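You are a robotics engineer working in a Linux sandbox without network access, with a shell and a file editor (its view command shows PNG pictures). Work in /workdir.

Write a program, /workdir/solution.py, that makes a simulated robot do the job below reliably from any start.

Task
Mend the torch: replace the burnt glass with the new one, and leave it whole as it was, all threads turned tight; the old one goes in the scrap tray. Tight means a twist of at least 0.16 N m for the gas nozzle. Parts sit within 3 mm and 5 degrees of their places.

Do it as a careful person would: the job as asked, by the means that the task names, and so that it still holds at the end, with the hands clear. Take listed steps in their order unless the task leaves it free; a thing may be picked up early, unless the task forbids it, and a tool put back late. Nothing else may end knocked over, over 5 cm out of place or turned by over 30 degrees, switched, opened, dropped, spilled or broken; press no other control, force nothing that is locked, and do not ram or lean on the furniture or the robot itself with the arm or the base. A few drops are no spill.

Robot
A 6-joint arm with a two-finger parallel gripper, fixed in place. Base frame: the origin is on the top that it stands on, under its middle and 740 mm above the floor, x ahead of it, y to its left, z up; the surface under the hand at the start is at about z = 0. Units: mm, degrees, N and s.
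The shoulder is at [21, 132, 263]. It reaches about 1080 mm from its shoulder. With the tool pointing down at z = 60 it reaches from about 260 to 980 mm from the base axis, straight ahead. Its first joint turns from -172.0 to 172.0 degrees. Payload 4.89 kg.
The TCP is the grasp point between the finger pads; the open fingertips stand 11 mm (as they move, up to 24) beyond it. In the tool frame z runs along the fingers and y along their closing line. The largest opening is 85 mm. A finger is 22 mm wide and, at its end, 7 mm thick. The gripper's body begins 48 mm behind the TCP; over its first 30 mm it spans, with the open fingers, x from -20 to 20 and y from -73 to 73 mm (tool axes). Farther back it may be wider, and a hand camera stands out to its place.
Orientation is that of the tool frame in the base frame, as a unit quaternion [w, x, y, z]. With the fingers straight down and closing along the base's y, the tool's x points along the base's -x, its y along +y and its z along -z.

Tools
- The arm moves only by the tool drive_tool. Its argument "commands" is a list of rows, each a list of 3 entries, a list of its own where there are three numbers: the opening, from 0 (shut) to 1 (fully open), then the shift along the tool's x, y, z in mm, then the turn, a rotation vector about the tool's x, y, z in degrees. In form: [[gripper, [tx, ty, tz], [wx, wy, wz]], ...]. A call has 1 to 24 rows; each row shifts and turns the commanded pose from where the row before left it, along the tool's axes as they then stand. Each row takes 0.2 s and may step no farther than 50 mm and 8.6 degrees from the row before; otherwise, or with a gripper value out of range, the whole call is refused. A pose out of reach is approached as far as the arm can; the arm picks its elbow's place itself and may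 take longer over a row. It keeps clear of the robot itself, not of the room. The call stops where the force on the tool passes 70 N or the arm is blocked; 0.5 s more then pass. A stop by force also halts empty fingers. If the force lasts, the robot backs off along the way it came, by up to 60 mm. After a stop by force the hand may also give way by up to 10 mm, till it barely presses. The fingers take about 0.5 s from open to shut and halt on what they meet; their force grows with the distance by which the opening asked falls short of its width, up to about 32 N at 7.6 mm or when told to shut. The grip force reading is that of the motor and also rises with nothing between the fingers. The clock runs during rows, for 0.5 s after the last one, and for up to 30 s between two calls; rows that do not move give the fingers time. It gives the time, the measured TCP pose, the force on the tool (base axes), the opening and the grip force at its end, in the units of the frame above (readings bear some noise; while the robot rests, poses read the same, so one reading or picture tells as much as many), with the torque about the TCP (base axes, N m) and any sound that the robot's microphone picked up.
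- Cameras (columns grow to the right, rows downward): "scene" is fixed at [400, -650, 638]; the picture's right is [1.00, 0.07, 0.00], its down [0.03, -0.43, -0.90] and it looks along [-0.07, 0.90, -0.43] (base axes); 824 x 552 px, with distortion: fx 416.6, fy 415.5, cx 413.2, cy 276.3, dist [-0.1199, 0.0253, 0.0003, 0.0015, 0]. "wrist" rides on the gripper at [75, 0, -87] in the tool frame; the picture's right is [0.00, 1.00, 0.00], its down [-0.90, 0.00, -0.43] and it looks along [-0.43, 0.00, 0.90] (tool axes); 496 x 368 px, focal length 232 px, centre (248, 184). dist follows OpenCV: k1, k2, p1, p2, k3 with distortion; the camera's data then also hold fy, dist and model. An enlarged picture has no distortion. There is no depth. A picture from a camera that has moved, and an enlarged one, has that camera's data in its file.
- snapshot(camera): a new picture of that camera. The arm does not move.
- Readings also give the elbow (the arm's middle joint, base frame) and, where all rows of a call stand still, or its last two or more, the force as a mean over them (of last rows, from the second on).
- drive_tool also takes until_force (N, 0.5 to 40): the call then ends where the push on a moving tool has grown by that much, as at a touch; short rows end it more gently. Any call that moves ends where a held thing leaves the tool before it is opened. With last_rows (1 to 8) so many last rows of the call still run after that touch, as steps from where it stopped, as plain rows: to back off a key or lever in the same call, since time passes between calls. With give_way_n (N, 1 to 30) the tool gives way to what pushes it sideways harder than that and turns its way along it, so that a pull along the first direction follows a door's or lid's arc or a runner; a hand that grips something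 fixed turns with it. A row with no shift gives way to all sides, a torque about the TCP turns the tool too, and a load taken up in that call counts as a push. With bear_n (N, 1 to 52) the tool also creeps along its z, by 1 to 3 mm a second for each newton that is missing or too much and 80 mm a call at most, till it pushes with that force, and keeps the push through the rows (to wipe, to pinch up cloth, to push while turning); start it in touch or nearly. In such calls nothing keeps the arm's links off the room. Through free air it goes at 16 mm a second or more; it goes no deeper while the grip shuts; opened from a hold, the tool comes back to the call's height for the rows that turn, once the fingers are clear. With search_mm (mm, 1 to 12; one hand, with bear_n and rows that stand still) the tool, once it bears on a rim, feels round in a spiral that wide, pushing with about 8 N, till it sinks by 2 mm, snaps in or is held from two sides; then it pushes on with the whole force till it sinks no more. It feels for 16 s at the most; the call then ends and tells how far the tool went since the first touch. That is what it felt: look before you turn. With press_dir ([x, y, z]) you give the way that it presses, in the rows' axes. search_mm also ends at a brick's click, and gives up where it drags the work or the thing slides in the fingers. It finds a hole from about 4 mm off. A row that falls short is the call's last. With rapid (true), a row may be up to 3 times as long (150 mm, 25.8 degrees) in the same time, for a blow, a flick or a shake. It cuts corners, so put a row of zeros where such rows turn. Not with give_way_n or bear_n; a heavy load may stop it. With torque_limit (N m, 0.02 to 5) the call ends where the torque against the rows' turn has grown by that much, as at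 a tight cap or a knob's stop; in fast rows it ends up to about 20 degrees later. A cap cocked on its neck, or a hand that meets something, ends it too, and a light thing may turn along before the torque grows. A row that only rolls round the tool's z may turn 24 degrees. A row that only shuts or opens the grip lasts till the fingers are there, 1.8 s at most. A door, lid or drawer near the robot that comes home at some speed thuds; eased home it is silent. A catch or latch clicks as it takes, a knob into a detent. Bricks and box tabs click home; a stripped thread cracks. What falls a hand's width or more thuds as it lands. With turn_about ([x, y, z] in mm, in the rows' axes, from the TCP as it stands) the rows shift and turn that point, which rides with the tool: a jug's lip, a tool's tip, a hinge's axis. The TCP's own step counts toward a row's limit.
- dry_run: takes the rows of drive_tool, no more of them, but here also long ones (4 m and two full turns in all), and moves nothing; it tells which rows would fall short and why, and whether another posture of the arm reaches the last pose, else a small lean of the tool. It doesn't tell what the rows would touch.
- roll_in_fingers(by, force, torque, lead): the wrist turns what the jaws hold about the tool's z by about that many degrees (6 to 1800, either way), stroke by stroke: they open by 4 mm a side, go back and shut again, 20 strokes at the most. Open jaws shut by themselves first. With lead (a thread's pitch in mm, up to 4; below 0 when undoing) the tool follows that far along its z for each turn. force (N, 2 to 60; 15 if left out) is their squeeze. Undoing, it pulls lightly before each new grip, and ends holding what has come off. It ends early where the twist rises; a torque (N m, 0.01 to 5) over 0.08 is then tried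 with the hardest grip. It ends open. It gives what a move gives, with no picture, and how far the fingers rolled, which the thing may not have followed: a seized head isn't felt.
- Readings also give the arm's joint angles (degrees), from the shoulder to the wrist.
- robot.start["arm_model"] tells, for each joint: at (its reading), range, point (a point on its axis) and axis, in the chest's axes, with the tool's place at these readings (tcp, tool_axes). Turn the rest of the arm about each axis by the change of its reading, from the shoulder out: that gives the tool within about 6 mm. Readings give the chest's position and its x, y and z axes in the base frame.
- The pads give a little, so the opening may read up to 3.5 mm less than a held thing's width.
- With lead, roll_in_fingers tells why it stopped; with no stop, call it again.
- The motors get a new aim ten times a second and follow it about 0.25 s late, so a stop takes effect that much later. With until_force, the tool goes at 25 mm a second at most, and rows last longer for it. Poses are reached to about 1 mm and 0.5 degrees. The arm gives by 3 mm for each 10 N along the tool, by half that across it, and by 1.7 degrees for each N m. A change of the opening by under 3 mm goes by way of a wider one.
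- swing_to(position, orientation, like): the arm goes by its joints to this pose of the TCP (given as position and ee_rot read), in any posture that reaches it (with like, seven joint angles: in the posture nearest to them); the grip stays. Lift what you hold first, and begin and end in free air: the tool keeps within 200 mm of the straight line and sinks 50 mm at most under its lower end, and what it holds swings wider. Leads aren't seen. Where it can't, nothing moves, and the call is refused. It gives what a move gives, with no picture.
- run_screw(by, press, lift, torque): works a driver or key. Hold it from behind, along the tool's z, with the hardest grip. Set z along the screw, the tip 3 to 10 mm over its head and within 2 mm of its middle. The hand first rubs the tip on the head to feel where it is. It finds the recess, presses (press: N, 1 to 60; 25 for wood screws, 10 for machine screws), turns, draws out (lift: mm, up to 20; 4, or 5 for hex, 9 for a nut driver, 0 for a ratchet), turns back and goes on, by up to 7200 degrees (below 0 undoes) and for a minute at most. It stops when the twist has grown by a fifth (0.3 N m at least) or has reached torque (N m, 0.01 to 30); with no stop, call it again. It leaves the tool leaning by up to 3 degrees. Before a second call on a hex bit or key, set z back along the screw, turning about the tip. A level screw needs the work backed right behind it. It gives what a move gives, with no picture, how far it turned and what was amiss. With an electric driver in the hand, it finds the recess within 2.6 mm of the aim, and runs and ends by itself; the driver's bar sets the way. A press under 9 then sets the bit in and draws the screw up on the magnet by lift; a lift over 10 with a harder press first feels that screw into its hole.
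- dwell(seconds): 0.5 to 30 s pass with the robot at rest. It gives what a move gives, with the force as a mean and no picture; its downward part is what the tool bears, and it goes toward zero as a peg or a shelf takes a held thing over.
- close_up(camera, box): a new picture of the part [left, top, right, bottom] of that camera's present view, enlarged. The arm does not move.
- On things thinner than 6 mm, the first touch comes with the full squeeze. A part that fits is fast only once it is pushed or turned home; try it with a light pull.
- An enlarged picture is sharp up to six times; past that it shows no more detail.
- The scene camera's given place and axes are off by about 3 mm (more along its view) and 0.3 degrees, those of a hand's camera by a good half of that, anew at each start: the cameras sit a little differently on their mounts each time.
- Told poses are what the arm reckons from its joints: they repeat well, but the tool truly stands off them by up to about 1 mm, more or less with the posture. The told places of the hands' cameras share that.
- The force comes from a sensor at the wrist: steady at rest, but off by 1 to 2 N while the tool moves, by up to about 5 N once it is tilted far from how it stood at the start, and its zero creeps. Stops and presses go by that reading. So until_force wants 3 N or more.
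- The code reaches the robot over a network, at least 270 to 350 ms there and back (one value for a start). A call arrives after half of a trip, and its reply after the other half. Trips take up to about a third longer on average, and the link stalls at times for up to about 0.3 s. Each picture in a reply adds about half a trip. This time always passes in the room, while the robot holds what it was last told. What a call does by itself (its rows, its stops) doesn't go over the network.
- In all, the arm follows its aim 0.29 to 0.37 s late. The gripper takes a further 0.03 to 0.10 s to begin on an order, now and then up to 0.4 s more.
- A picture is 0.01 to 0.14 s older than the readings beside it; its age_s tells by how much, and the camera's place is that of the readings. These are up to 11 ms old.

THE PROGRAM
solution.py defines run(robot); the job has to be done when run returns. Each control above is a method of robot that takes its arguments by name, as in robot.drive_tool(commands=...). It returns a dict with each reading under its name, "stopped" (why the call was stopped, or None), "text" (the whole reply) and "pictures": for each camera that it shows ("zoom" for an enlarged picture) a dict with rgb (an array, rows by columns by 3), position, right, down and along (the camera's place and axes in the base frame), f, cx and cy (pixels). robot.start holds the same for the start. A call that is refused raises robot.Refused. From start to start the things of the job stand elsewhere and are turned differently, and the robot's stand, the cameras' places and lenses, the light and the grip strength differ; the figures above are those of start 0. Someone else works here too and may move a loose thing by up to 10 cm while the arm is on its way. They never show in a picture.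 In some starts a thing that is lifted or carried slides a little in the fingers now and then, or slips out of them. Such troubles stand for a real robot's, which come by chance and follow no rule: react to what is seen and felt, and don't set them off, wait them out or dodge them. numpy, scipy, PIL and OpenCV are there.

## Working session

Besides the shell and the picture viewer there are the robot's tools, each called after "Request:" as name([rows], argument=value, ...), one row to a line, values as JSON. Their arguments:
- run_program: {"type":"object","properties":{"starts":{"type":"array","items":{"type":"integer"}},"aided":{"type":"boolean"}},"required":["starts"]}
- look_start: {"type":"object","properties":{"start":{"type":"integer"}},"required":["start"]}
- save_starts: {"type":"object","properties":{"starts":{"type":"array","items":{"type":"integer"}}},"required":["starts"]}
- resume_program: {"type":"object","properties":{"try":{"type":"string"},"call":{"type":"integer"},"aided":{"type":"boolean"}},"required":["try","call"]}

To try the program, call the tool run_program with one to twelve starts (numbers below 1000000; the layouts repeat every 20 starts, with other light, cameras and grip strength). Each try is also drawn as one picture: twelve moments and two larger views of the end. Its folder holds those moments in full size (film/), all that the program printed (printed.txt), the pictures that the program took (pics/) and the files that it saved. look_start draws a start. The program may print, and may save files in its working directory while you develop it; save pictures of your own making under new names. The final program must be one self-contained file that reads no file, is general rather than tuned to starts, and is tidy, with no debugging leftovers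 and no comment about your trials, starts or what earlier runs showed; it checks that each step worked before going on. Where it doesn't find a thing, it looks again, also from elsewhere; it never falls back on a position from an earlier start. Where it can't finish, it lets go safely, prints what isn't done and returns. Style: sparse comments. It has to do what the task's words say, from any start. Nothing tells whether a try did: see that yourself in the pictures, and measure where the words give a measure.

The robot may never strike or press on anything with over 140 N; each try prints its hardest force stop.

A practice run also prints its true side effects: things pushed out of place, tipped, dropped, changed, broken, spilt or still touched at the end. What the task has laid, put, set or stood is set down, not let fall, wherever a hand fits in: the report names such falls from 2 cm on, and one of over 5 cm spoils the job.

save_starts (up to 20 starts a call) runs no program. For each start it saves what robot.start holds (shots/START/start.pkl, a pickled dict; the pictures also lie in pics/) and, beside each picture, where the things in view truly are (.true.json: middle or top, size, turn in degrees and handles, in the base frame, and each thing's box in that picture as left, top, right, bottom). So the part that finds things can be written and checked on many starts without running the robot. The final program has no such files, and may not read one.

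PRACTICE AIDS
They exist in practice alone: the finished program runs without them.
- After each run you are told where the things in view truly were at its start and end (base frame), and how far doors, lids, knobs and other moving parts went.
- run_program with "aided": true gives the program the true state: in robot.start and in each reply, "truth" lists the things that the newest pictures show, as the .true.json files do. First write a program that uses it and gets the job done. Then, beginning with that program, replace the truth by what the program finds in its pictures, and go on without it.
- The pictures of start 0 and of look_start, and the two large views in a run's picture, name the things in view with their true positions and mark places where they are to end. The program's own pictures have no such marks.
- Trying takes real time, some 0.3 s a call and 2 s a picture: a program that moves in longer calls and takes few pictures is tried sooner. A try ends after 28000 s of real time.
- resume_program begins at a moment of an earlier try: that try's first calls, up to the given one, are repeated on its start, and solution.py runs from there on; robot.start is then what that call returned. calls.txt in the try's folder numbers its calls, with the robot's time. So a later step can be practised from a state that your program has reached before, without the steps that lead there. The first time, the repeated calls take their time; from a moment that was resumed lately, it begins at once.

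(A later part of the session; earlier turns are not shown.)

View /workdir/v/a.png

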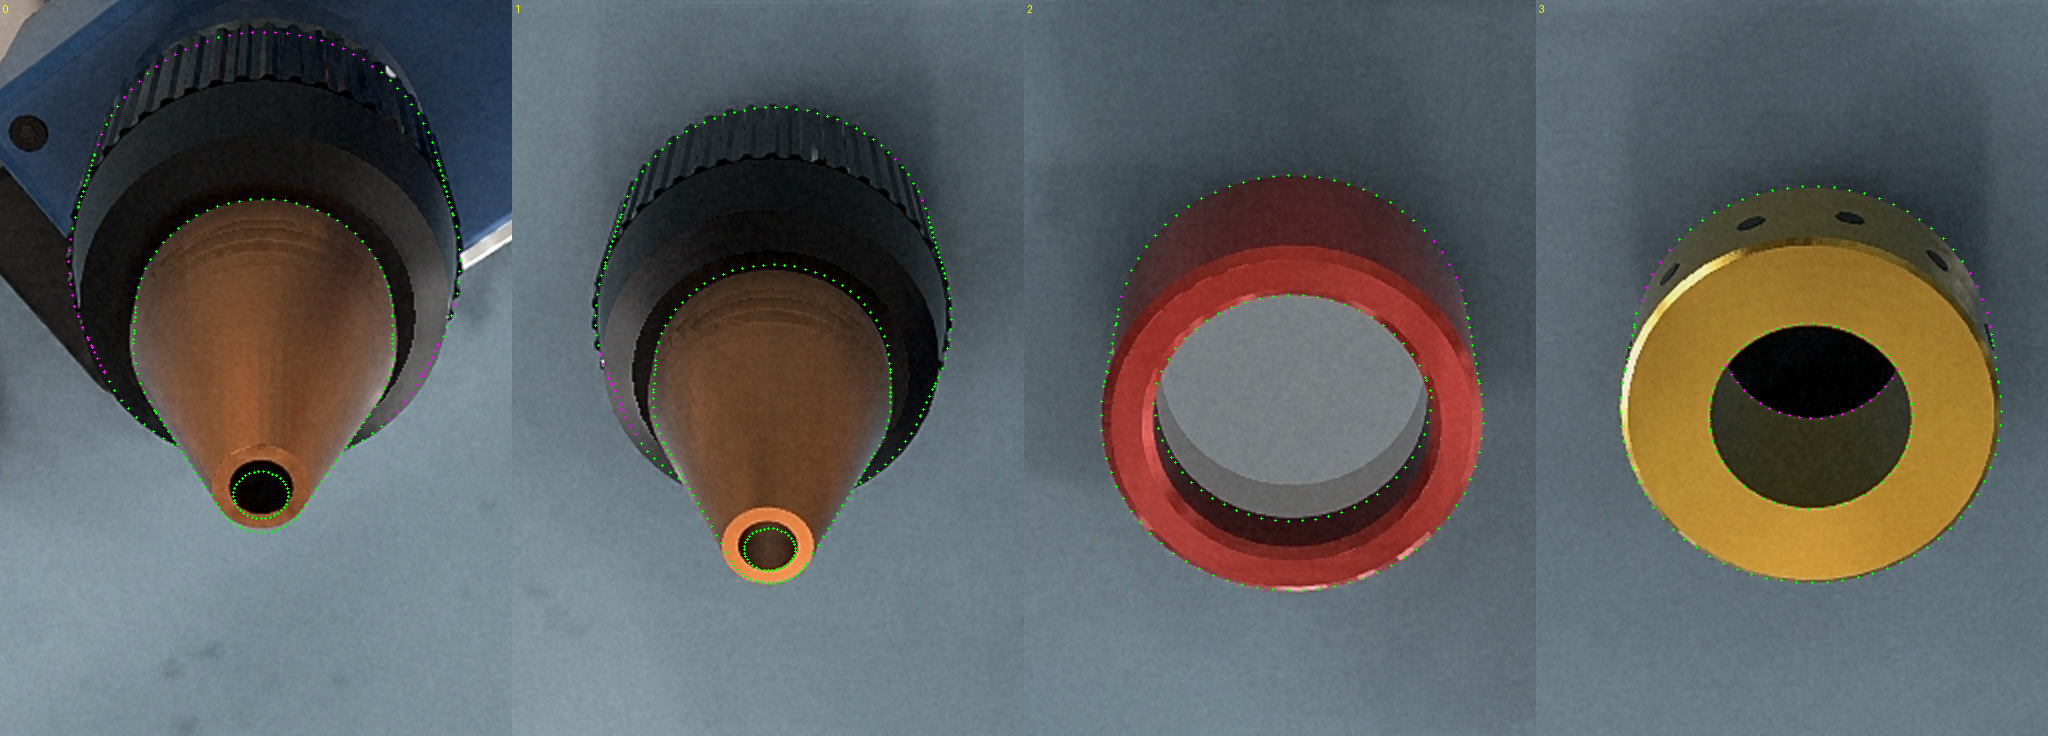

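```bash
cd /workdir && ls -la . src runs | head -100 && for f in src/*.py; do echo "=== $f"; cat $f; done
```

```text
.:
total 80
drwxr-xr-x  8 agent agent 4096 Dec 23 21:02 .
drwxr-xr-x 22 root  root  4096 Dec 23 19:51 ..
-rw-r--r--  1 agent agent 6928 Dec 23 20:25 aided.py
-rw-r--r--  1 agent agent  398 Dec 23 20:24 chk.py
-rw-r--r--  1 agent agent  360 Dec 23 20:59 data.py
-rw-r--r--  1 agent agent  808 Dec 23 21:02 dev.py
-rw-r--r--  1 agent agent 1089 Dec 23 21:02 fix.pkl
-rw-r--r--  1 agent agent 2092 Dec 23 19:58 lib0.py
-rw-r--r--  1 agent agent  750 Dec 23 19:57 mont.py
drwxr-xr-x  2 agent agent 4096 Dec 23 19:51 pics
-rw-r--r--  1 agent agent  236 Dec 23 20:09 pr.sh
drwxr-xr-x 21 agent agent 4096 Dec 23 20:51 runs
drwxr-xr-x 22 agent agent 4096 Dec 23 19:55 shots
-rw-r--r--  1 agent agent 5748 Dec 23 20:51 solution.py
drwxr-xr-x  2 agent agent 4096 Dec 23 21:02 src
drwxr-xr-x  3 agent agent 4096 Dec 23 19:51 start0
-rw-r--r--  1 agent agent 1882 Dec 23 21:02 t1.py
drwxr-xr-x  2 agent agent 4096 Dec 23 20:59 v

runs:
total 84
drwxr-xr-x 21 agent agent 4096 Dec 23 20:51 .
drwxr-xr-x  8 agent agent 4096 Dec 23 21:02 ..
drwxr-xr-x  4 agent agent 4096 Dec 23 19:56 002_start0
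drwxr-xr-x  4 agent agent 4096 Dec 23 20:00 003_start0
drwxr-xr-x  4 agent agent 4096 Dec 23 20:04 004_start0
drwxr-xr-x  4 agent agent 4096 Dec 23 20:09 005_start0
drwxr-xr-x  4 agent agent 4096 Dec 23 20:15 006_start0
drwxr-xr-x  4 agent agent 4096 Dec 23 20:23 007_start0
drwxr-xr-x  4 agent agent 4096 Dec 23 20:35 008_start1
drwxr-xr-x  4 agent agent 4096 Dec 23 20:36 008_start11
drwxr-xr-x  4 agent agent 4096 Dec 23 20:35 008_start13
drwxr-xr-x  4 agent agent 4096 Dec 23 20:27 008_start15
drwxr-xr-x  4 agent agent 4096 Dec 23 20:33 008_start16
drwxr-xr-x  4 agent agent 4096 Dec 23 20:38 008_start19
drwxr-xr-x  4 agent agent 4096 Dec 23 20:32 008_start2
drwxr-xr-x  4 agent agent 4096 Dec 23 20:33 008_start6
drwxr-xr-x  4 agent agent 4096 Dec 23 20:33 008_start7
drwxr-xr-x  4 agent agent 4096 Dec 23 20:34 008_start9
drwxr-xr-x  4 agent agent 4096 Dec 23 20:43 009_start6
drwxr-xr-x  3 agent agent 4096 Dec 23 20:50 010_start9
drwxr-xr-x  3 agent agent 4096 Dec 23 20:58 011_start9

src:
total 28
drwxr-xr-x 2 agent agent 4096 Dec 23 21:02 .
drwxr-xr-x 8 agent agent 4096 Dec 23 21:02 ..
-rw-r--r-- 1 agent agent 1459 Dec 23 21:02 00_base.py
-rw-r--r-- 1 agent agent 3636 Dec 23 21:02 10_view.py
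-rw-r--r-- 1 agent agent 8001 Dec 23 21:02 20_parts.py
-rw-r--r-- 1 agent agent  957 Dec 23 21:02 25_shapes.py
=== src/00_base.py
"""Replace the protective glass of the laser torch.

Base frame, mm and degrees. A part's pose is the middle of its foot and its axis.
"""
from collections import namedtuple

import cv2
import numpy as np
from scipy import ndimage
from scipy.optimize import least_squares
from scipy.spatial.transform import Rotation

UP = np.array([0.0, 0.0, 1.0])
STILL = [0.0, 0.0, 0.0]
Pose = namedtuple("Pose", "foot axis")


class Trouble(Exception):
    """The job can't go on."""


def unit(v):
    return v / np.maximum(np.linalg.norm(v, axis=-1, keepdims=True), 1e-9)


def turn(vector):
    return Rotation.from_rotvec(np.array(vector, float), degrees=True).as_matrix()


def turn_vector(matrix):
    return Rotation.from_matrix(matrix).as_rotvec(degrees=True)


def angle(a, b):
    return np.degrees(np.arccos(np.clip(unit(a) @ unit(b), -1, 1)))


def align(a, b):
    """The least rotation that takes direction a to b."""
    normal = np.cross(a, b)
    if np.linalg.norm(normal) < 1e-9:
        normal = np.cross(a, [1, 0.3, 0.1])
    return turn(unit(normal) * angle(a, b))


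def wrap(degrees):
    return (degrees + 180) % 360 - 180


def heading(degrees):
    return np.array([np.cos(np.radians(degrees)), np.sin(np.radians(degrees)), 0.0])


def at(point, z):
    return np.array([point[0], point[1], z], float)


def apart(a, b):
    return np.hypot(a[0] - b[0], a[1] - b[1])


def ramp(x, zero, one):
    return np.clip((x - zero) / (one - zero), 0, 1)


=== src/10_view.py
# ---------------------------------------------------------------- pictures

class View:
    """A picture with its camera; fix is a shift and a turn in the camera's axes."""

    def __init__(self, picture, fix=np.zeros(6)):
        self.picture = picture
        told = np.c_[picture["right"], picture["down"], picture["along"]]
        self.origin = picture["position"] + told @ fix[:3]
        self.axes = told @ turn(fix[3:])
        self.focal = np.array([picture["f"], picture.get("fy", picture["f"])])
        self.centre = np.array([picture["cx"], picture["cy"]]) - 0.5
        self.dist = np.array(picture.get("dist", np.zeros(5)), float)
        self.rgb = cv2.GaussianBlur(picture["rgb"].astype(np.float32), (0, 0), 0.7)
        self.size = np.array(self.rgb.shape[1::-1])
        self.colour = colour_maps(self.rgb)

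    def project(self, points):
        local = (np.asarray(points, float) - self.origin) @ self.axes
        flat = local[..., :2] / np.maximum(local[..., 2:], 1e-3)
        if self.dist.any():
            k1, k2, p1, p2, k3 = self.dist
            x, y = np.moveaxis(np.clip(flat, -3, 3), -1, 0)
            rr = x * x + y * y
            gain = 1 + rr * (k1 + rr * (k2 + rr * k3))
            flat = np.stack([x * gain + 2 * p1 * x * y + p2 * (rr + 2 * x * x),
                             y * gain + 2 * p2 * x * y + p1 * (rr + 2 * y * y)], -1)
        return np.clip(flat * self.focal + self.centre, -1e4, 1e4)

    def rays(self, pixels):
        flat = (np.asarray(pixels, float) - self.centre) / self.focal
        if self.dist.any():
            flat = cv2.undistortPoints(flat.reshape(-1, 1, 2), np.eye(3), self.dist).reshape(flat.shape)
        return unit(np.concatenate([flat, np.ones_like(flat[..., :1])], -1)) @ self.axes.T

    def on_plane(self, pixels, z):
        rays = self.rays(pixels)
        return self.origin + rays * (z - self.origin[2]) / np.minimum(rays[..., 2:], -1e-3)

    def shows(self, pixels, margin=0):
        return ((pixels >= margin) & (pixels <= self.size - 1 - margin)).all(-1)

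    def mm_per_pixel(self, point):
        return (point - self.origin) @ self.axes[:, 2] / self.focal[0]


def sample(image, pixels):
    """The image at a two-dimensional array of pixels; zero outside."""
    return cv2.remap(image, pixels.astype(np.float32), None, cv2.INTER_LINEAR)


def colour_maps(rgb):
    """For each material, how well each pixel matches it (0 to 1)."""
    hue, sat, value = cv2.split(cv2.cvtColor(rgb, cv2.COLOR_RGB2HSV))
    hue = wrap(hue - 120) + 120
    sat = sat * value / (value + 12)
    bright = max(np.percentile(value[::4, ::4], 70), 70)

    def band(low, high, soft):
        return ramp(hue, low - soft, low + soft) * ramp(hue, high + soft, high - soft)

    maps = {
        "red": band(-30, 13, 4) * ramp(sat, 0.15, 0.4),
        "copper": band(11, 34, 3) * ramp(sat, 0.15, 0.4),
        "brass": band(32, 75, 3) * ramp(sat, 0.12, 0.35),
        "tan": band(17, 45, 4) * ramp(sat, 0.2, 0.4),
        "blue": band(195, 245, 6) * ramp(sat, 0.4, 0.52),
        "table": band(172, 240, 8) * ramp(sat, 0.04, 0.09) * ramp(sat, 0.5, 0.42)
        * ramp(value / bright, 0.3, 0.45),
        "pale": ramp(sat, 0.22, 0.14) * (1 - band(172, 240, 8) * ramp(sat, 0.05, 0.11))
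        * ramp(value / bright, 0.55, 0.8),
        "black": ramp(value / bright, 0.62, 0.35) * ramp(sat * value, 35, 20),
    }
    shade = 1.5 * np.log(value + 10)
    maps["brass bore"] = maps["brass"] - shade
    maps["copper bore"] = maps["copper"] - shade
    maps["clear"] = np.zeros_like(value)
    return {name: image.astype(np.float32) for name, image in maps.items()}


=== src/20_parts.py
# ---------------------------------------------------------------- round parts

Fit = namedtuple("Fit", "pose edges area")


class Part:
    """A solid of revolution. Each line of its profile runs through (radius, height,
    material from there on); grip is the height of the TCP over its foot when held."""

    def __init__(self, name, colour, grip, *lines):
        self.name, self.colour, self.grip = name, colour, grip
        self.materials = ["clear"] + sorted({p[2] for line in lines for p in line} - {"clear"})
        self.faces = [(*a[:2], *b[:2], self.materials.index(a[2]))
                      for line in lines for a, b in zip(line, line[1:])]
        self.rims = sorted({p[:2] for line in lines for p in line if p[0] > 0})
        self.radius = max(r for r, _ in self.rims)
        self.height = max(z for _, z in self.rims)

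    def middle(self, pose):
        return pose.foot + pose.axis * self.height / 2

    def posed(self, middle, axis):
        return Pose(middle - axis * self.height / 2, axis)

    def lowest(self, pose):
        lean = np.hypot(*pose.axis[:2])
        return pose.foot[2] + min(z * pose.axis[2] - r * lean for r, z in self.rims)

    def cast(self, view, pose, pixels):
        """The material that each pixel's ray meets first."""
        frame = align(UP, pose.axis)
        o = (view.origin - pose.foot) @ frame
        d = view.rays(pixels) @ frame
        nearest = np.full(d.shape[:-1], np.inf)
        found = np.zeros(d.shape[:-1], int)
        with np.errstate(all="ignore"):
            for r0, z0, r1, z1, material in self.faces:
                if z0 == z1:
                    t = (z0 - o[2]) / d[..., 2]
                    r = np.hypot(o[0] + t * d[..., 0], o[1] + t * d[..., 1])
                    hits = [(t, (r - r0) * (r - r1) <= 0)]
                else:
                    k = (r1 - r0) / (z1 - z0)
                    q = r0 + k * (o[2] - z0)
                    a = d[..., 0] ** 2 + d[..., 1] ** 2 - (k * d[..., 2]) ** 2
                    b = d[..., :2] @ o[:2] - k * q * d[..., 2]
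                    root = np.sqrt(b * b - a * (o[:2] @ o[:2] - q * q))
                    hits = [(t, (o[2] + t * d[..., 2] - z0) * (o[2] + t * d[..., 2] - z1) <= 0)
                            for t in ((-b - root) / a, (-b + root) / a)]
                for t, within in hits:
                    first = within & (t > 0) & (t < nearest)
                    nearest[first], found[first] = t[first], material
        return found

    def outline(self, view, pose):
        """Where the picture should change material: points, image normals, both materials."""
        frame = align(UP, pose.axis)
        eye = (view.origin - pose.foot) @ frame
        points, tangents = [], []
        for r, z in self.rims:
            a = np.linspace(0, 2 * np.pi, int(30 + 3 * r), endpoint=False)
            points.append(np.c_[r * np.cos(a), r * np.sin(a), z + 0 * a])
            tangents.append(np.c_[-np.sin(a), np.cos(a), 0 * a])
        for r0, z0, r1, z1, _ in self.faces:
            if abs(z1 - z0) < 3:
                continue
            grazing = (r0 + (r1 - r0) / (z1 - z0) * (eye[2] - z0)) / max(np.hypot(*eye[:2]), 1e-6)
            for side in (-1, 1) if abs(grazing) < 1 else ():
                out = heading(np.degrees(np.arctan2(eye[1], eye[0]) + side * np.arccos(grazing)))
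                a, b = r0 * out + z0 * UP, r1 * out + z1 * UP
                t = np.linspace(0.08, 0.92, int(abs(z1 - z0) / 2))[:, None]
                points.append(a + t * (b - a))
                tangents.append(unit(b - a) + 0 * t)
        points = pose.foot + np.vstack(points) @ frame.T
        pixels = view.project(points)
        along = unit(view.project(points + 0.05 * np.vstack(tangents) @ frame.T) - pixels)
        normals = along[:, ::-1] * [1, -1]
        hair = 0.06 / view.mm_per_pixel(self.middle(pose))
        behind, ahead = self.cast(view, pose, pixels + np.array([-hair, hair])[:, None, None] * normals)
        keep = (behind != ahead) & view.shows(pixels, 4)
        return points[keep], normals[keep], behind[keep], ahead[keep]

    def edges(self, view, pose, reach):
        """Outline points, their normals, the nearby edges' pixels and whether each was seen."""
        points, normals, behind, ahead = self.outline(view, pose)
        if len(points) < 12:
            return points, normals, normals, np.zeros(len(points), bool)
        pixels = view.project(points)
        steps = np.arange(-np.ceil(reach) - 3, np.ceil(reach) + 3.1, 0.5)
        lines = pixels[:, None] + steps[:, None] * normals[:, None]
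        maps = np.array([sample(view.colour[m], lines) for m in self.materials])
        index = np.arange(len(points))
        match = maps[behind, index] - maps[ahead, index]
        change = np.clip(match[:, 1:-9] - match[:, 9:-1], 0, 1)
        rgb = sample(view.rgb, lines)
        contrast = np.linalg.norm(rgb[:, 3:-7] - rgb[:, 7:-3], axis=-1)
        steps = steps[5:-5]
        score = contrast * ramp(change, 0.1, 0.5) * np.exp(-0.5 * (steps / reach) ** 2)
        best = np.clip(score.argmax(1), 1, len(steps) - 2)
        for _ in range(2):
            uphill = np.array([contrast[index, best + k] for k in (-1, 0, 1)]).argmax(0) - 1
            best = np.clip(best + uphill, 1, len(steps) - 2)
        a, b, c = (contrast[index, best + k] for k in (-1, 0, 1))
        shift = steps[best] + 0.5 * np.clip((a - c) / np.minimum(2 * (a - 2 * b + c), -1e-6), -1, 1)
        return points, normals, pixels + shift[:, None] * normals, score.max(1) > 4

    def fit(self, view, pose, within=3.0, trust=(30, 30, 30), lean=20.0):
        """Pull the pose onto the picture's edges; trust (mm) and lean (degrees) say how far
        the given pose may be off, within how far off its outline may look (mm)."""
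        start, start_axis = self.middle(pose), pose.axis
        middle, axis = start, start_axis
        scale = view.mm_per_pixel(middle)
        prior = 1 / np.r_[trust, [lean] * 3] ** 2
        share = 0.0
        for reach in np.maximum(np.array([1, 0.7, 0.45, 0.3, 0.15, 0.1]) * within / scale, 2):
            points, normals, targets, seen = self.edges(view, self.posed(middle, axis), reach)
            if seen.sum() < 12:
                return Fit(self.posed(middle, axis), 0.0, 0.0)
            points, normals, targets = points[seen], normals[seen], targets[seen]
            for _ in range(4):
                pixels = view.project(points)
                miss = ((targets - pixels) * normals).sum(1)
                slope = np.stack([((view.project(points + 0.01 * e) - pixels) * normals).sum(1) * 100
                                  for e in np.eye(3)], 1)
                slope = np.c_[slope, np.radians(np.cross(points - middle, slope))]
                weight = 0.5 / (1 + (miss / (0.35 * reach)) ** 2) ** 2
                drift = np.r_[middle - start, turn_vector(align(start_axis, axis))]
                normal = (slope.T * weight) @ slope + np.diag(prior)
                normal[3:, 3:] += 10 * np.outer(axis, axis)
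                step = np.linalg.solve(normal, (slope.T * weight) @ miss - prior * drift)
                points = (points - middle) @ turn(step[3:]).T + middle + step[:3]
                middle, axis = middle + step[:3], turn(step[3:]) @ axis
            share = (np.abs(miss) < max(1.2, 0.3 / scale)).sum() / len(seen)
        pose = self.posed(middle, axis)
        return Fit(pose, share, self.overlap(view, pose))

    def overlap(self, view, pose):
        """The share of the part's coloured faces that has that colour in the picture."""
        middle = self.middle(pose)
        half = np.hypot(self.radius, self.height / 2) / view.mm_per_pixel(middle)
        grid = np.linspace(-half, half, 36)
        pixels = view.project(middle) + np.stack(np.meshgrid(grid, grid), -1)
        own = self.cast(view, pose, pixels) == self.materials.index(self.colour)
        return float(sample(view.colour[self.colour], pixels)[own].sum() / max(own.sum(), 1))


=== src/25_shapes.py
def glass(name):
    return Part(name, "red", 24.0,
                [(11.2, 0, "red"), (14, 0, "red"), (15, 1, "red"), (15, 17, "red"), (14, 18, "red"),
                 (11.2, 18, "red"), (11.2, 12, "clear"), (0, 12, "clear")],
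                [(11.2, 0, "red"), (11.2, 6, "clear"), (0, 6, "clear")])


NEW_GLASS, BURNT_GLASS = glass("new glass"), glass("burnt glass")
GAS_RING = Part("brass gas ring", "brass", 31.0,
                [(8, 0, "brass"), (10.8, 0, "brass"), (10.8, 5.5, "brass"), (15, 5.5, "brass"),
                 (15, 17, "brass"), (14.5, 17.5, "brass"), (8, 17.5, "brass bore"), (8, 0, "clear")])
NOZZLE = Part("gas nozzle", "copper", 30.0,
              [(0, 30, "black"), (20, 30, "black"), (20, 0, "black"), (23.5, 0, "black"), (23.5, 22, "black"), (19.5, 35, "black"),
               (14.5, 35, "copper"), (14, 43, "copper"), (4, 72, "copper"), (2.5, 72, "copper bore"),
               (2.5, 60, "copper bore"), (0, 60, "clear")])
```

```bash
cd /workdir && cat aided.py && cat data.py dev.py mont.py t1.py
```

```text
import numpy as np, cv2, pickle
from scipy.spatial.transform import Rotation as Rot
DOWN=np.diag([-1.,1,-1])
def rot_of(r):
    w,x,y,z=r['ee_rot']; return Rot.from_quat([x,y,z,w]).as_matrix()
def down(yaw): return Rot.from_euler('z',yaw,degrees=True).as_matrix()@DOWN
def wrap(a): return (a+180)%360-180
def swing(p): return np.degrees(np.arctan2(p[1],p[0])-np.arcsin(133/np.hypot(p[0],p[1])))
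LOG=[]
class Lost(Exception): pass
class Arm:
    def __init__(s,robot):
        s.r=robot; s.last=robot.start; s.g=1.0; s.T={}
        s.note(robot.start)
        w=robot.start['pictures']['wrist']
        s.mp=s.R.T@(w['position']-s.p); s.mR=s.R.T@np.c_[w['right'],w['down'],w['along']]
    def note(s,r):
        for t in r.get('truth',[]):
            o=s.T.get(t['name']); c=t.get('centre',t.get('top'))
            s.T[t['name']]=t
    def c(s,n): return np.array(s.T[n].get('centre',s.T[n].get('top')))
    def take(s,r,tag=''):
        s.last=r; s.note(r)
        ex={k:v for k,v in r.items() if k not in('stopped','text','time','position','ee_rot','wrist_force','wrist_torque','gripper_width','grip_force','joint angles','elbow','chest position','chest axes','truth','pictures','mean force') and 'joints allow' not in k}
        h=[(n[:5],np.round(s.R.T@(s.c(n)-s.p)).tolist(),t.get('tilt')) for n,t in s.T.items() if 'centre' in t and np.linalg.norm(s.c(n)-s.p)<45]
        print(r['time'],tag,r['position'],'F',r['wrist_force'],'w',r['gripper_width'],r['grip_force'],h,ex or '',(r['stopped'] or '')[:90])
        return r
    @property
    def p(s): return np.array(s.last['position'],float)
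    @property
    def R(s): return rot_of(s.last)
    @property
    def yaw(s): j=s.last['joint angles']; return j[0]-j[6]
    def go(s,p,yaw=None,step=45,**k):
        p=np.array(p,float);p0,R0,y0=s.p,s.R,s.yaw
        if yaw is None: yaw=y0
        j1=swing(p); j7=wrap(j1-yaw)
        if abs(j7)>170: j7=np.sign(j7)*170
        yaw=j1-j7
        n=int(max(1,np.ceil(np.linalg.norm(p-p0)/step),np.ceil(abs(yaw-y0)/8)))
        rows=[];pa,Ra=p0,R0
        for i in range(1,n+1):
            pb=p0+(p-p0)*i/n;Rb=down(y0+(yaw-y0)*i/n)
            rows.append([s.g,(Ra.T@(pb-pa)).tolist(),Rot.from_matrix(Ra.T@Rb).as_rotvec(degrees=True).tolist()]);pa,Ra=pb,Rb
        if not k: rows.append([s.g,[0,0,0],[0,0,0]])
        for i in range(0,len(rows),24):
            r=s.take(s.r.drive_tool(commands=rows[i:i+24],**k),'go')
            if r['stopped']: break
        return r
    def grip(s,g):
        s.g=g
        return s.take(s.r.drive_tool(commands=[[g,[0,0,0],[0,0,0]]]*2),'grip')
    def keep(s,tag,r,name):
        s.note(r)
        pic=dict(r['pictures'][name]); pic['rgb']=cv2.imencode('.png',pic['rgb'])[1]
        LOG.append(dict(tag=tag,pic=pic,p=s.p,R=s.R,w=s.last['gripper_width'],truth=dict(s.T)))
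    def snap(s,tag,cam='wrist'): s.keep(tag,s.r.snapshot(camera=cam),cam)
    def zoom(s,tag,P,half=35):
        C=s.p+s.R@s.mp;d=(s.R@s.mR).T@(np.array(P)-C)
        u,v=248+231.8*d[0]/d[2],184+231.8*d[1]/d[2];h=max(half*231.8/d[2],30)
        u=np.clip(u,h*1.35,496-h*1.35);v=np.clip(v,h,368-h)
        s.keep(tag,s.r.close_up(camera='wrist',box=[int(u-h*1.35),int(v-h),int(u+h*1.35),int(v+h)]),'zoom')
    def held(s,name):
        if s.last['gripper_width']<20:
            print('LOST',name,s.T[name]); s.r.dwell(seconds=3); s.snap('lost','scene'); print(s.T[name])
            s.go([*s.p[:2],250]);s.grip(1);s.snap('lost');print(s.T[name]); c=s.c(name)
            if c[2]>-20:
                s.go([*c[:2],250]);s.zoom('lostz',c);s.go([*c[:2],170]);s.zoom('lostz',c)
            raise Lost()
def job(robot):
    a=Arm(robot)
    N=a.c('gas nozzle'); ty=a.T['gas nozzle']['yaw']; x,y=N[:2]; j=swing(N)
    ex=np.array([np.cos(np.radians(ty)),np.sin(np.radians(ty))]);ey=np.array([-ex[1],ex[0]])
    a.go([*a.p[:2],max(a.p[2],340)])
    for d in (135,45,-45,-135):
        a.go([x,y,340],j+d); a.snap('over'); a.zoom('nozzle far',[x,y,125],45)
    for d in (-135,-45,45,135):
        a.go([x,y,185],j+d); a.zoom('nozzle near',[x,y,130],38)
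    g=a.c('new glass')[:2]
    c=[N[:2]+ex*u+ey*v for u in(-120,-30,60,150) for v in(-120,)]
    c=[q for q in c if np.linalg.norm(q-g)>80 and 380<np.linalg.norm(q)<930]
    if len(c)<2: c+= [N[:2]+ex*u+ey*-210 for u in(0,90)]
    PN,PB=c[:2]
    a.go([x,y,185],j); a.grip(.85); a.go([x,y,110],j,until_force=8); a.grip(0)
    a.zoom('nozzle hand',a.p+[0,0,15],45)
    for k in range(4):
        r=a.take(robot.roll_in_fingers(by=-1500,lead=-1.5,force=30),'roll')
        if r['gripper_width']<55: break
    a.g=0
    def carry(name,q,h,yaw=None,off=0):
        a.go([*a.p[:2],h],step=25);a.held(name)
        a.go([*q,h],swing(q) if yaw is None else yaw);a.held(name)
        a.zoom(name+' hand',a.p+[0,0,off],45 if 'nozzle' in name else 28)
    def put(name,z,g,h=170):
        a.go([*a.p[:2],z+14]);a.held(name)
        a.go([*a.p[:2],z-8],until_force=5);a.held(name);a.grip(g)
        a.go([*a.p[:2],z+65]);a.zoom(name+' put',a.c(name),45 if 'nozzle' in name else 30);a.go([*a.p[:2],h])
    def pick(name,dz,g,yaw=None):
        c=a.c(name);yaw=swing(c) if yaw is None else yaw
        a.go([*c[:2],200],yaw);a.zoom(name+' high',c,70)
        if a.g!=g:a.grip(g)
        for k in range(3):
            c=a.c(name);a.go([*c[:2],c[2]+dz+60],yaw);a.zoom(name+' low',c,45 if 'nozzle' in name else 30)
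            if np.linalg.norm(a.c(name)-c)<3:break
            print('MOVED',name,c,a.c(name));a.go([*a.p[:2],200])
        c=a.c(name);a.go([*c[:2],c[2]+dz],yaw,until_force=8);a.grip(0)
    carry('gas nozzle',PN,175,off=15);a.snap('spot');put('gas nozzle',30,.85,200)
    pick('brass gas ring',22.5,.55);carry('brass gas ring',PB,160,off=-20);put('brass gas ring',31,.55)
    pick('burnt glass',24,.55)
    t=a.c('scrap')[:2]; t=t*min(1,945/np.linalg.norm(t))
    carry('burnt glass',t,170,off=-20);a.snap('tray');print(a.T['scrap'])
    t=a.c('scrap')[:2]; t=t*min(1,945/np.linalg.norm(t));a.go([*t,170]);put('burnt glass',36,.55)
    c=a.c('new glass'); v=(c[:2]-N[:2])@ey
    cand=[ty+90,ty-90]; yaw=ty+90 if v>0 else (ty-90 if abs(wrap(ty-90-swing(c)))<165 else ty+90)
    pick('new glass',24,.55,yaw);carry('new glass',N[:2],150,j,off=-20);a.go([x,y,128],j);a.zoom('new glass hover',a.p+[0,0,-20],30);put('new glass',115,.55)
    pick('brass gas ring',22.5,.55);carry('brass gas ring',N[:2],160,j,off=-20);a.go([x,y,138],j);a.zoom('brass gas ring hover',a.p+[0,0,-20],30);put('brass gas ring',125.5,.55,200)
    pick('gas nozzle',-6,.85);carry('gas nozzle',N[:2],175,j,off=15)
    a.go([x,y,152],j);a.go([x,y,105],j,until_force=6)
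    for k in range(4):
        r=a.take(robot.roll_in_fingers(by=1800,lead=1.5,force=30,torque=0.3),'roll'); print(a.T['gas nozzle'])
        if r['stopped']: break
    a.g=.85;a.go([x,y,185]);a.zoom('nozzle end',[x,y,130],38)
def run(robot):
    try: job(robot)
    except Lost: pass
    finally: pickle.dump(LOG,open('log.pkl','wb'))
import pickle,cv2,glob,numpy as np
def load(run):
    L=pickle.load(open(f'runs/{run}/log.pkl','rb'))
    for e in L: e['pic']['rgb']=cv2.imdecode(e['pic']['rgb'],1); e['run']=run
    return L
def every(pat='008_*'):
    out=[]
    for f in sorted(glob.glob(f'runs/{pat}/log.pkl')):
        if '008_start15' not in f: out+=load(f.split('/')[1])
    return out
import glob
exec(''.join(open(f).read() for f in sorted(glob.glob('/workdir/src/*.py'))))
from data import load,every
from mont import mont
PARTS={'new glass':NEW_GLASS,'burnt glass':BURNT_GLASS,'brass gas ring':GAS_RING,'gas nozzle':NOZZLE}
NOM_P=np.array([75,0,-87.]);s_=0.4305;c_=np.sqrt(1-s_**2);NOM_R=np.c_[[0,1,0],[-c_,0,-s_],[-s_,0,c_]]
def draw(view,part,pose,k=2,crop=True,edges=True):
    im=cv2.resize(view.picture['rgb'],None,fx=k,fy=k,interpolation=cv2.INTER_CUBIC)
    P,n,t,seen=part.edges(view,pose,3)
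    for q,s in zip(view.project(P),seen): cv2.circle(im,tuple(((q+.5)*k-.5).round().astype(int).tolist()),1,(0,255,0) if s else (255,0,255),-1)
    return im[:,70*k:426*k] if crop else im
def truepose(e,name):
    t=e['truth'][name];return PARTS[name].posed(np.array(t['centre'],float),UP)
import sys
from PIL import Image, ImageDraw
def mont(files,out,cols,scale=1.0,labels=None):
    ims=[Image.open(f).convert('RGB') if isinstance(f,str) else Image.fromarray(f) for f in files]
    w=int(max(i.width for i in ims)*scale);h=int(max(i.height for i in ims)*scale)
    rows=(len(ims)+cols-1)//cols
    M=Image.new('RGB',(w*cols,h*rows))
    for k,i in enumerate(ims):
        i=i.resize((int(i.width*scale),int(i.height*scale)),Image.LANCZOS)
        ImageDraw.Draw(i).text((3,3),str(labels[k]) if labels else (files[k][-32:] if isinstance(files[k],str) else str(k)),fill=(255,255,0))
        M.paste(i,((k%cols)*w,(k//cols)*h))
    M.save(out)
if __name__=='__main__':
    mont(sys.argv[4:],sys.argv[1],int(sys.argv[2]),float(sys.argv[3]))
from dev import *
D=every()
FIX={}
for run in sorted({e['run'] for e in D}):
    S=[e for e in D if e['run']==run and e['tag'] in('nozzle far','nozzle near')]
    obs=[];N=np.array(S[0]['truth']['gas nozzle']['centre'])+[0,0,36]
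    for e in S:
        v=View(e['pic']);q=v.project(N);r=2.5/v.mm_per_pixel(N)
        val=v.rgb.max(2);yy,xx=np.mgrid[:368,:496]
        sm=cv2.GaussianBlur(val,(0,0),r*.6)-cv2.GaussianBlur(v.rgb[...,0],(0,0),r*1.6)*.7;sm[np.hypot(xx-q[0],yy-q[1])>r*2]=1e3
        q=np.array(np.unravel_index(sm.argmin(),sm.shape)[::-1],float)
        for k in range(5):
            m=np.hypot(xx-q[0],yy-q[1])<r*1.3;lo,hi=np.percentile(val[m],[10,85])
            w=m*ramp(val,lo+(hi-lo)*.6,lo+(hi-lo)*.3);q=np.array([(w*xx).sum(),(w*yy).sum()])/w.sum()
        obs.append((e,q))
    def res(x):
        out=[]
        for e,q in obs:
            p=e['pic'];T=np.c_[p['right'],p['down'],p['along']];l=(np.r_[x[6:],152]-p['position']-T@x[:3])@(T@turn(x[3:6]))
            out+=list((l[:2]/l[2]*p['f']+[p['cx']-.5,p['cy']-.5]-q)*l[2]/p['f']/.15)
        return np.r_[out,x[:3]/1.2,x[3:6]/.2]
    r=least_squares(res,np.r_[np.zeros(6),N[:2]]);x=r.x;FIX[run]=x
    mp=np.mean([e['R'].T@(View(e['pic'],x[:6]).origin-e['p']) for e in S],0);ma=np.mean([e['R'].T@View(e['pic'],x[:6]).axes for e in S],0)
    print(run,np.round(x[:6],2),np.round(x[6:]-N[:2],2),'rms',np.round(r.fun[:16].std()*.15,3),'mount',np.round(mp,2),np.round(ma[:,2],4))
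import pickle;pickle.dump(FIX,open('fix.pkl','wb'))
ims=[]
for tag,name in(('nozzle near','gas nozzle'),('gas nozzle low','gas nozzle'),('new glass low','new glass'),('brass gas ring put','brass gas ring')):
    e=[e for e in D if e['tag']==tag][0];v=View(e['pic'],FIX[e['run']][:6]);f=PARTS[name].fit(v,truepose(e,name),trust=(5,5,.3),lean=.1);print(f)
    ims.append(draw(v,PARTS[name],f.pose)[:,100:-100])
mont(ims,'v/a.png',4)
```

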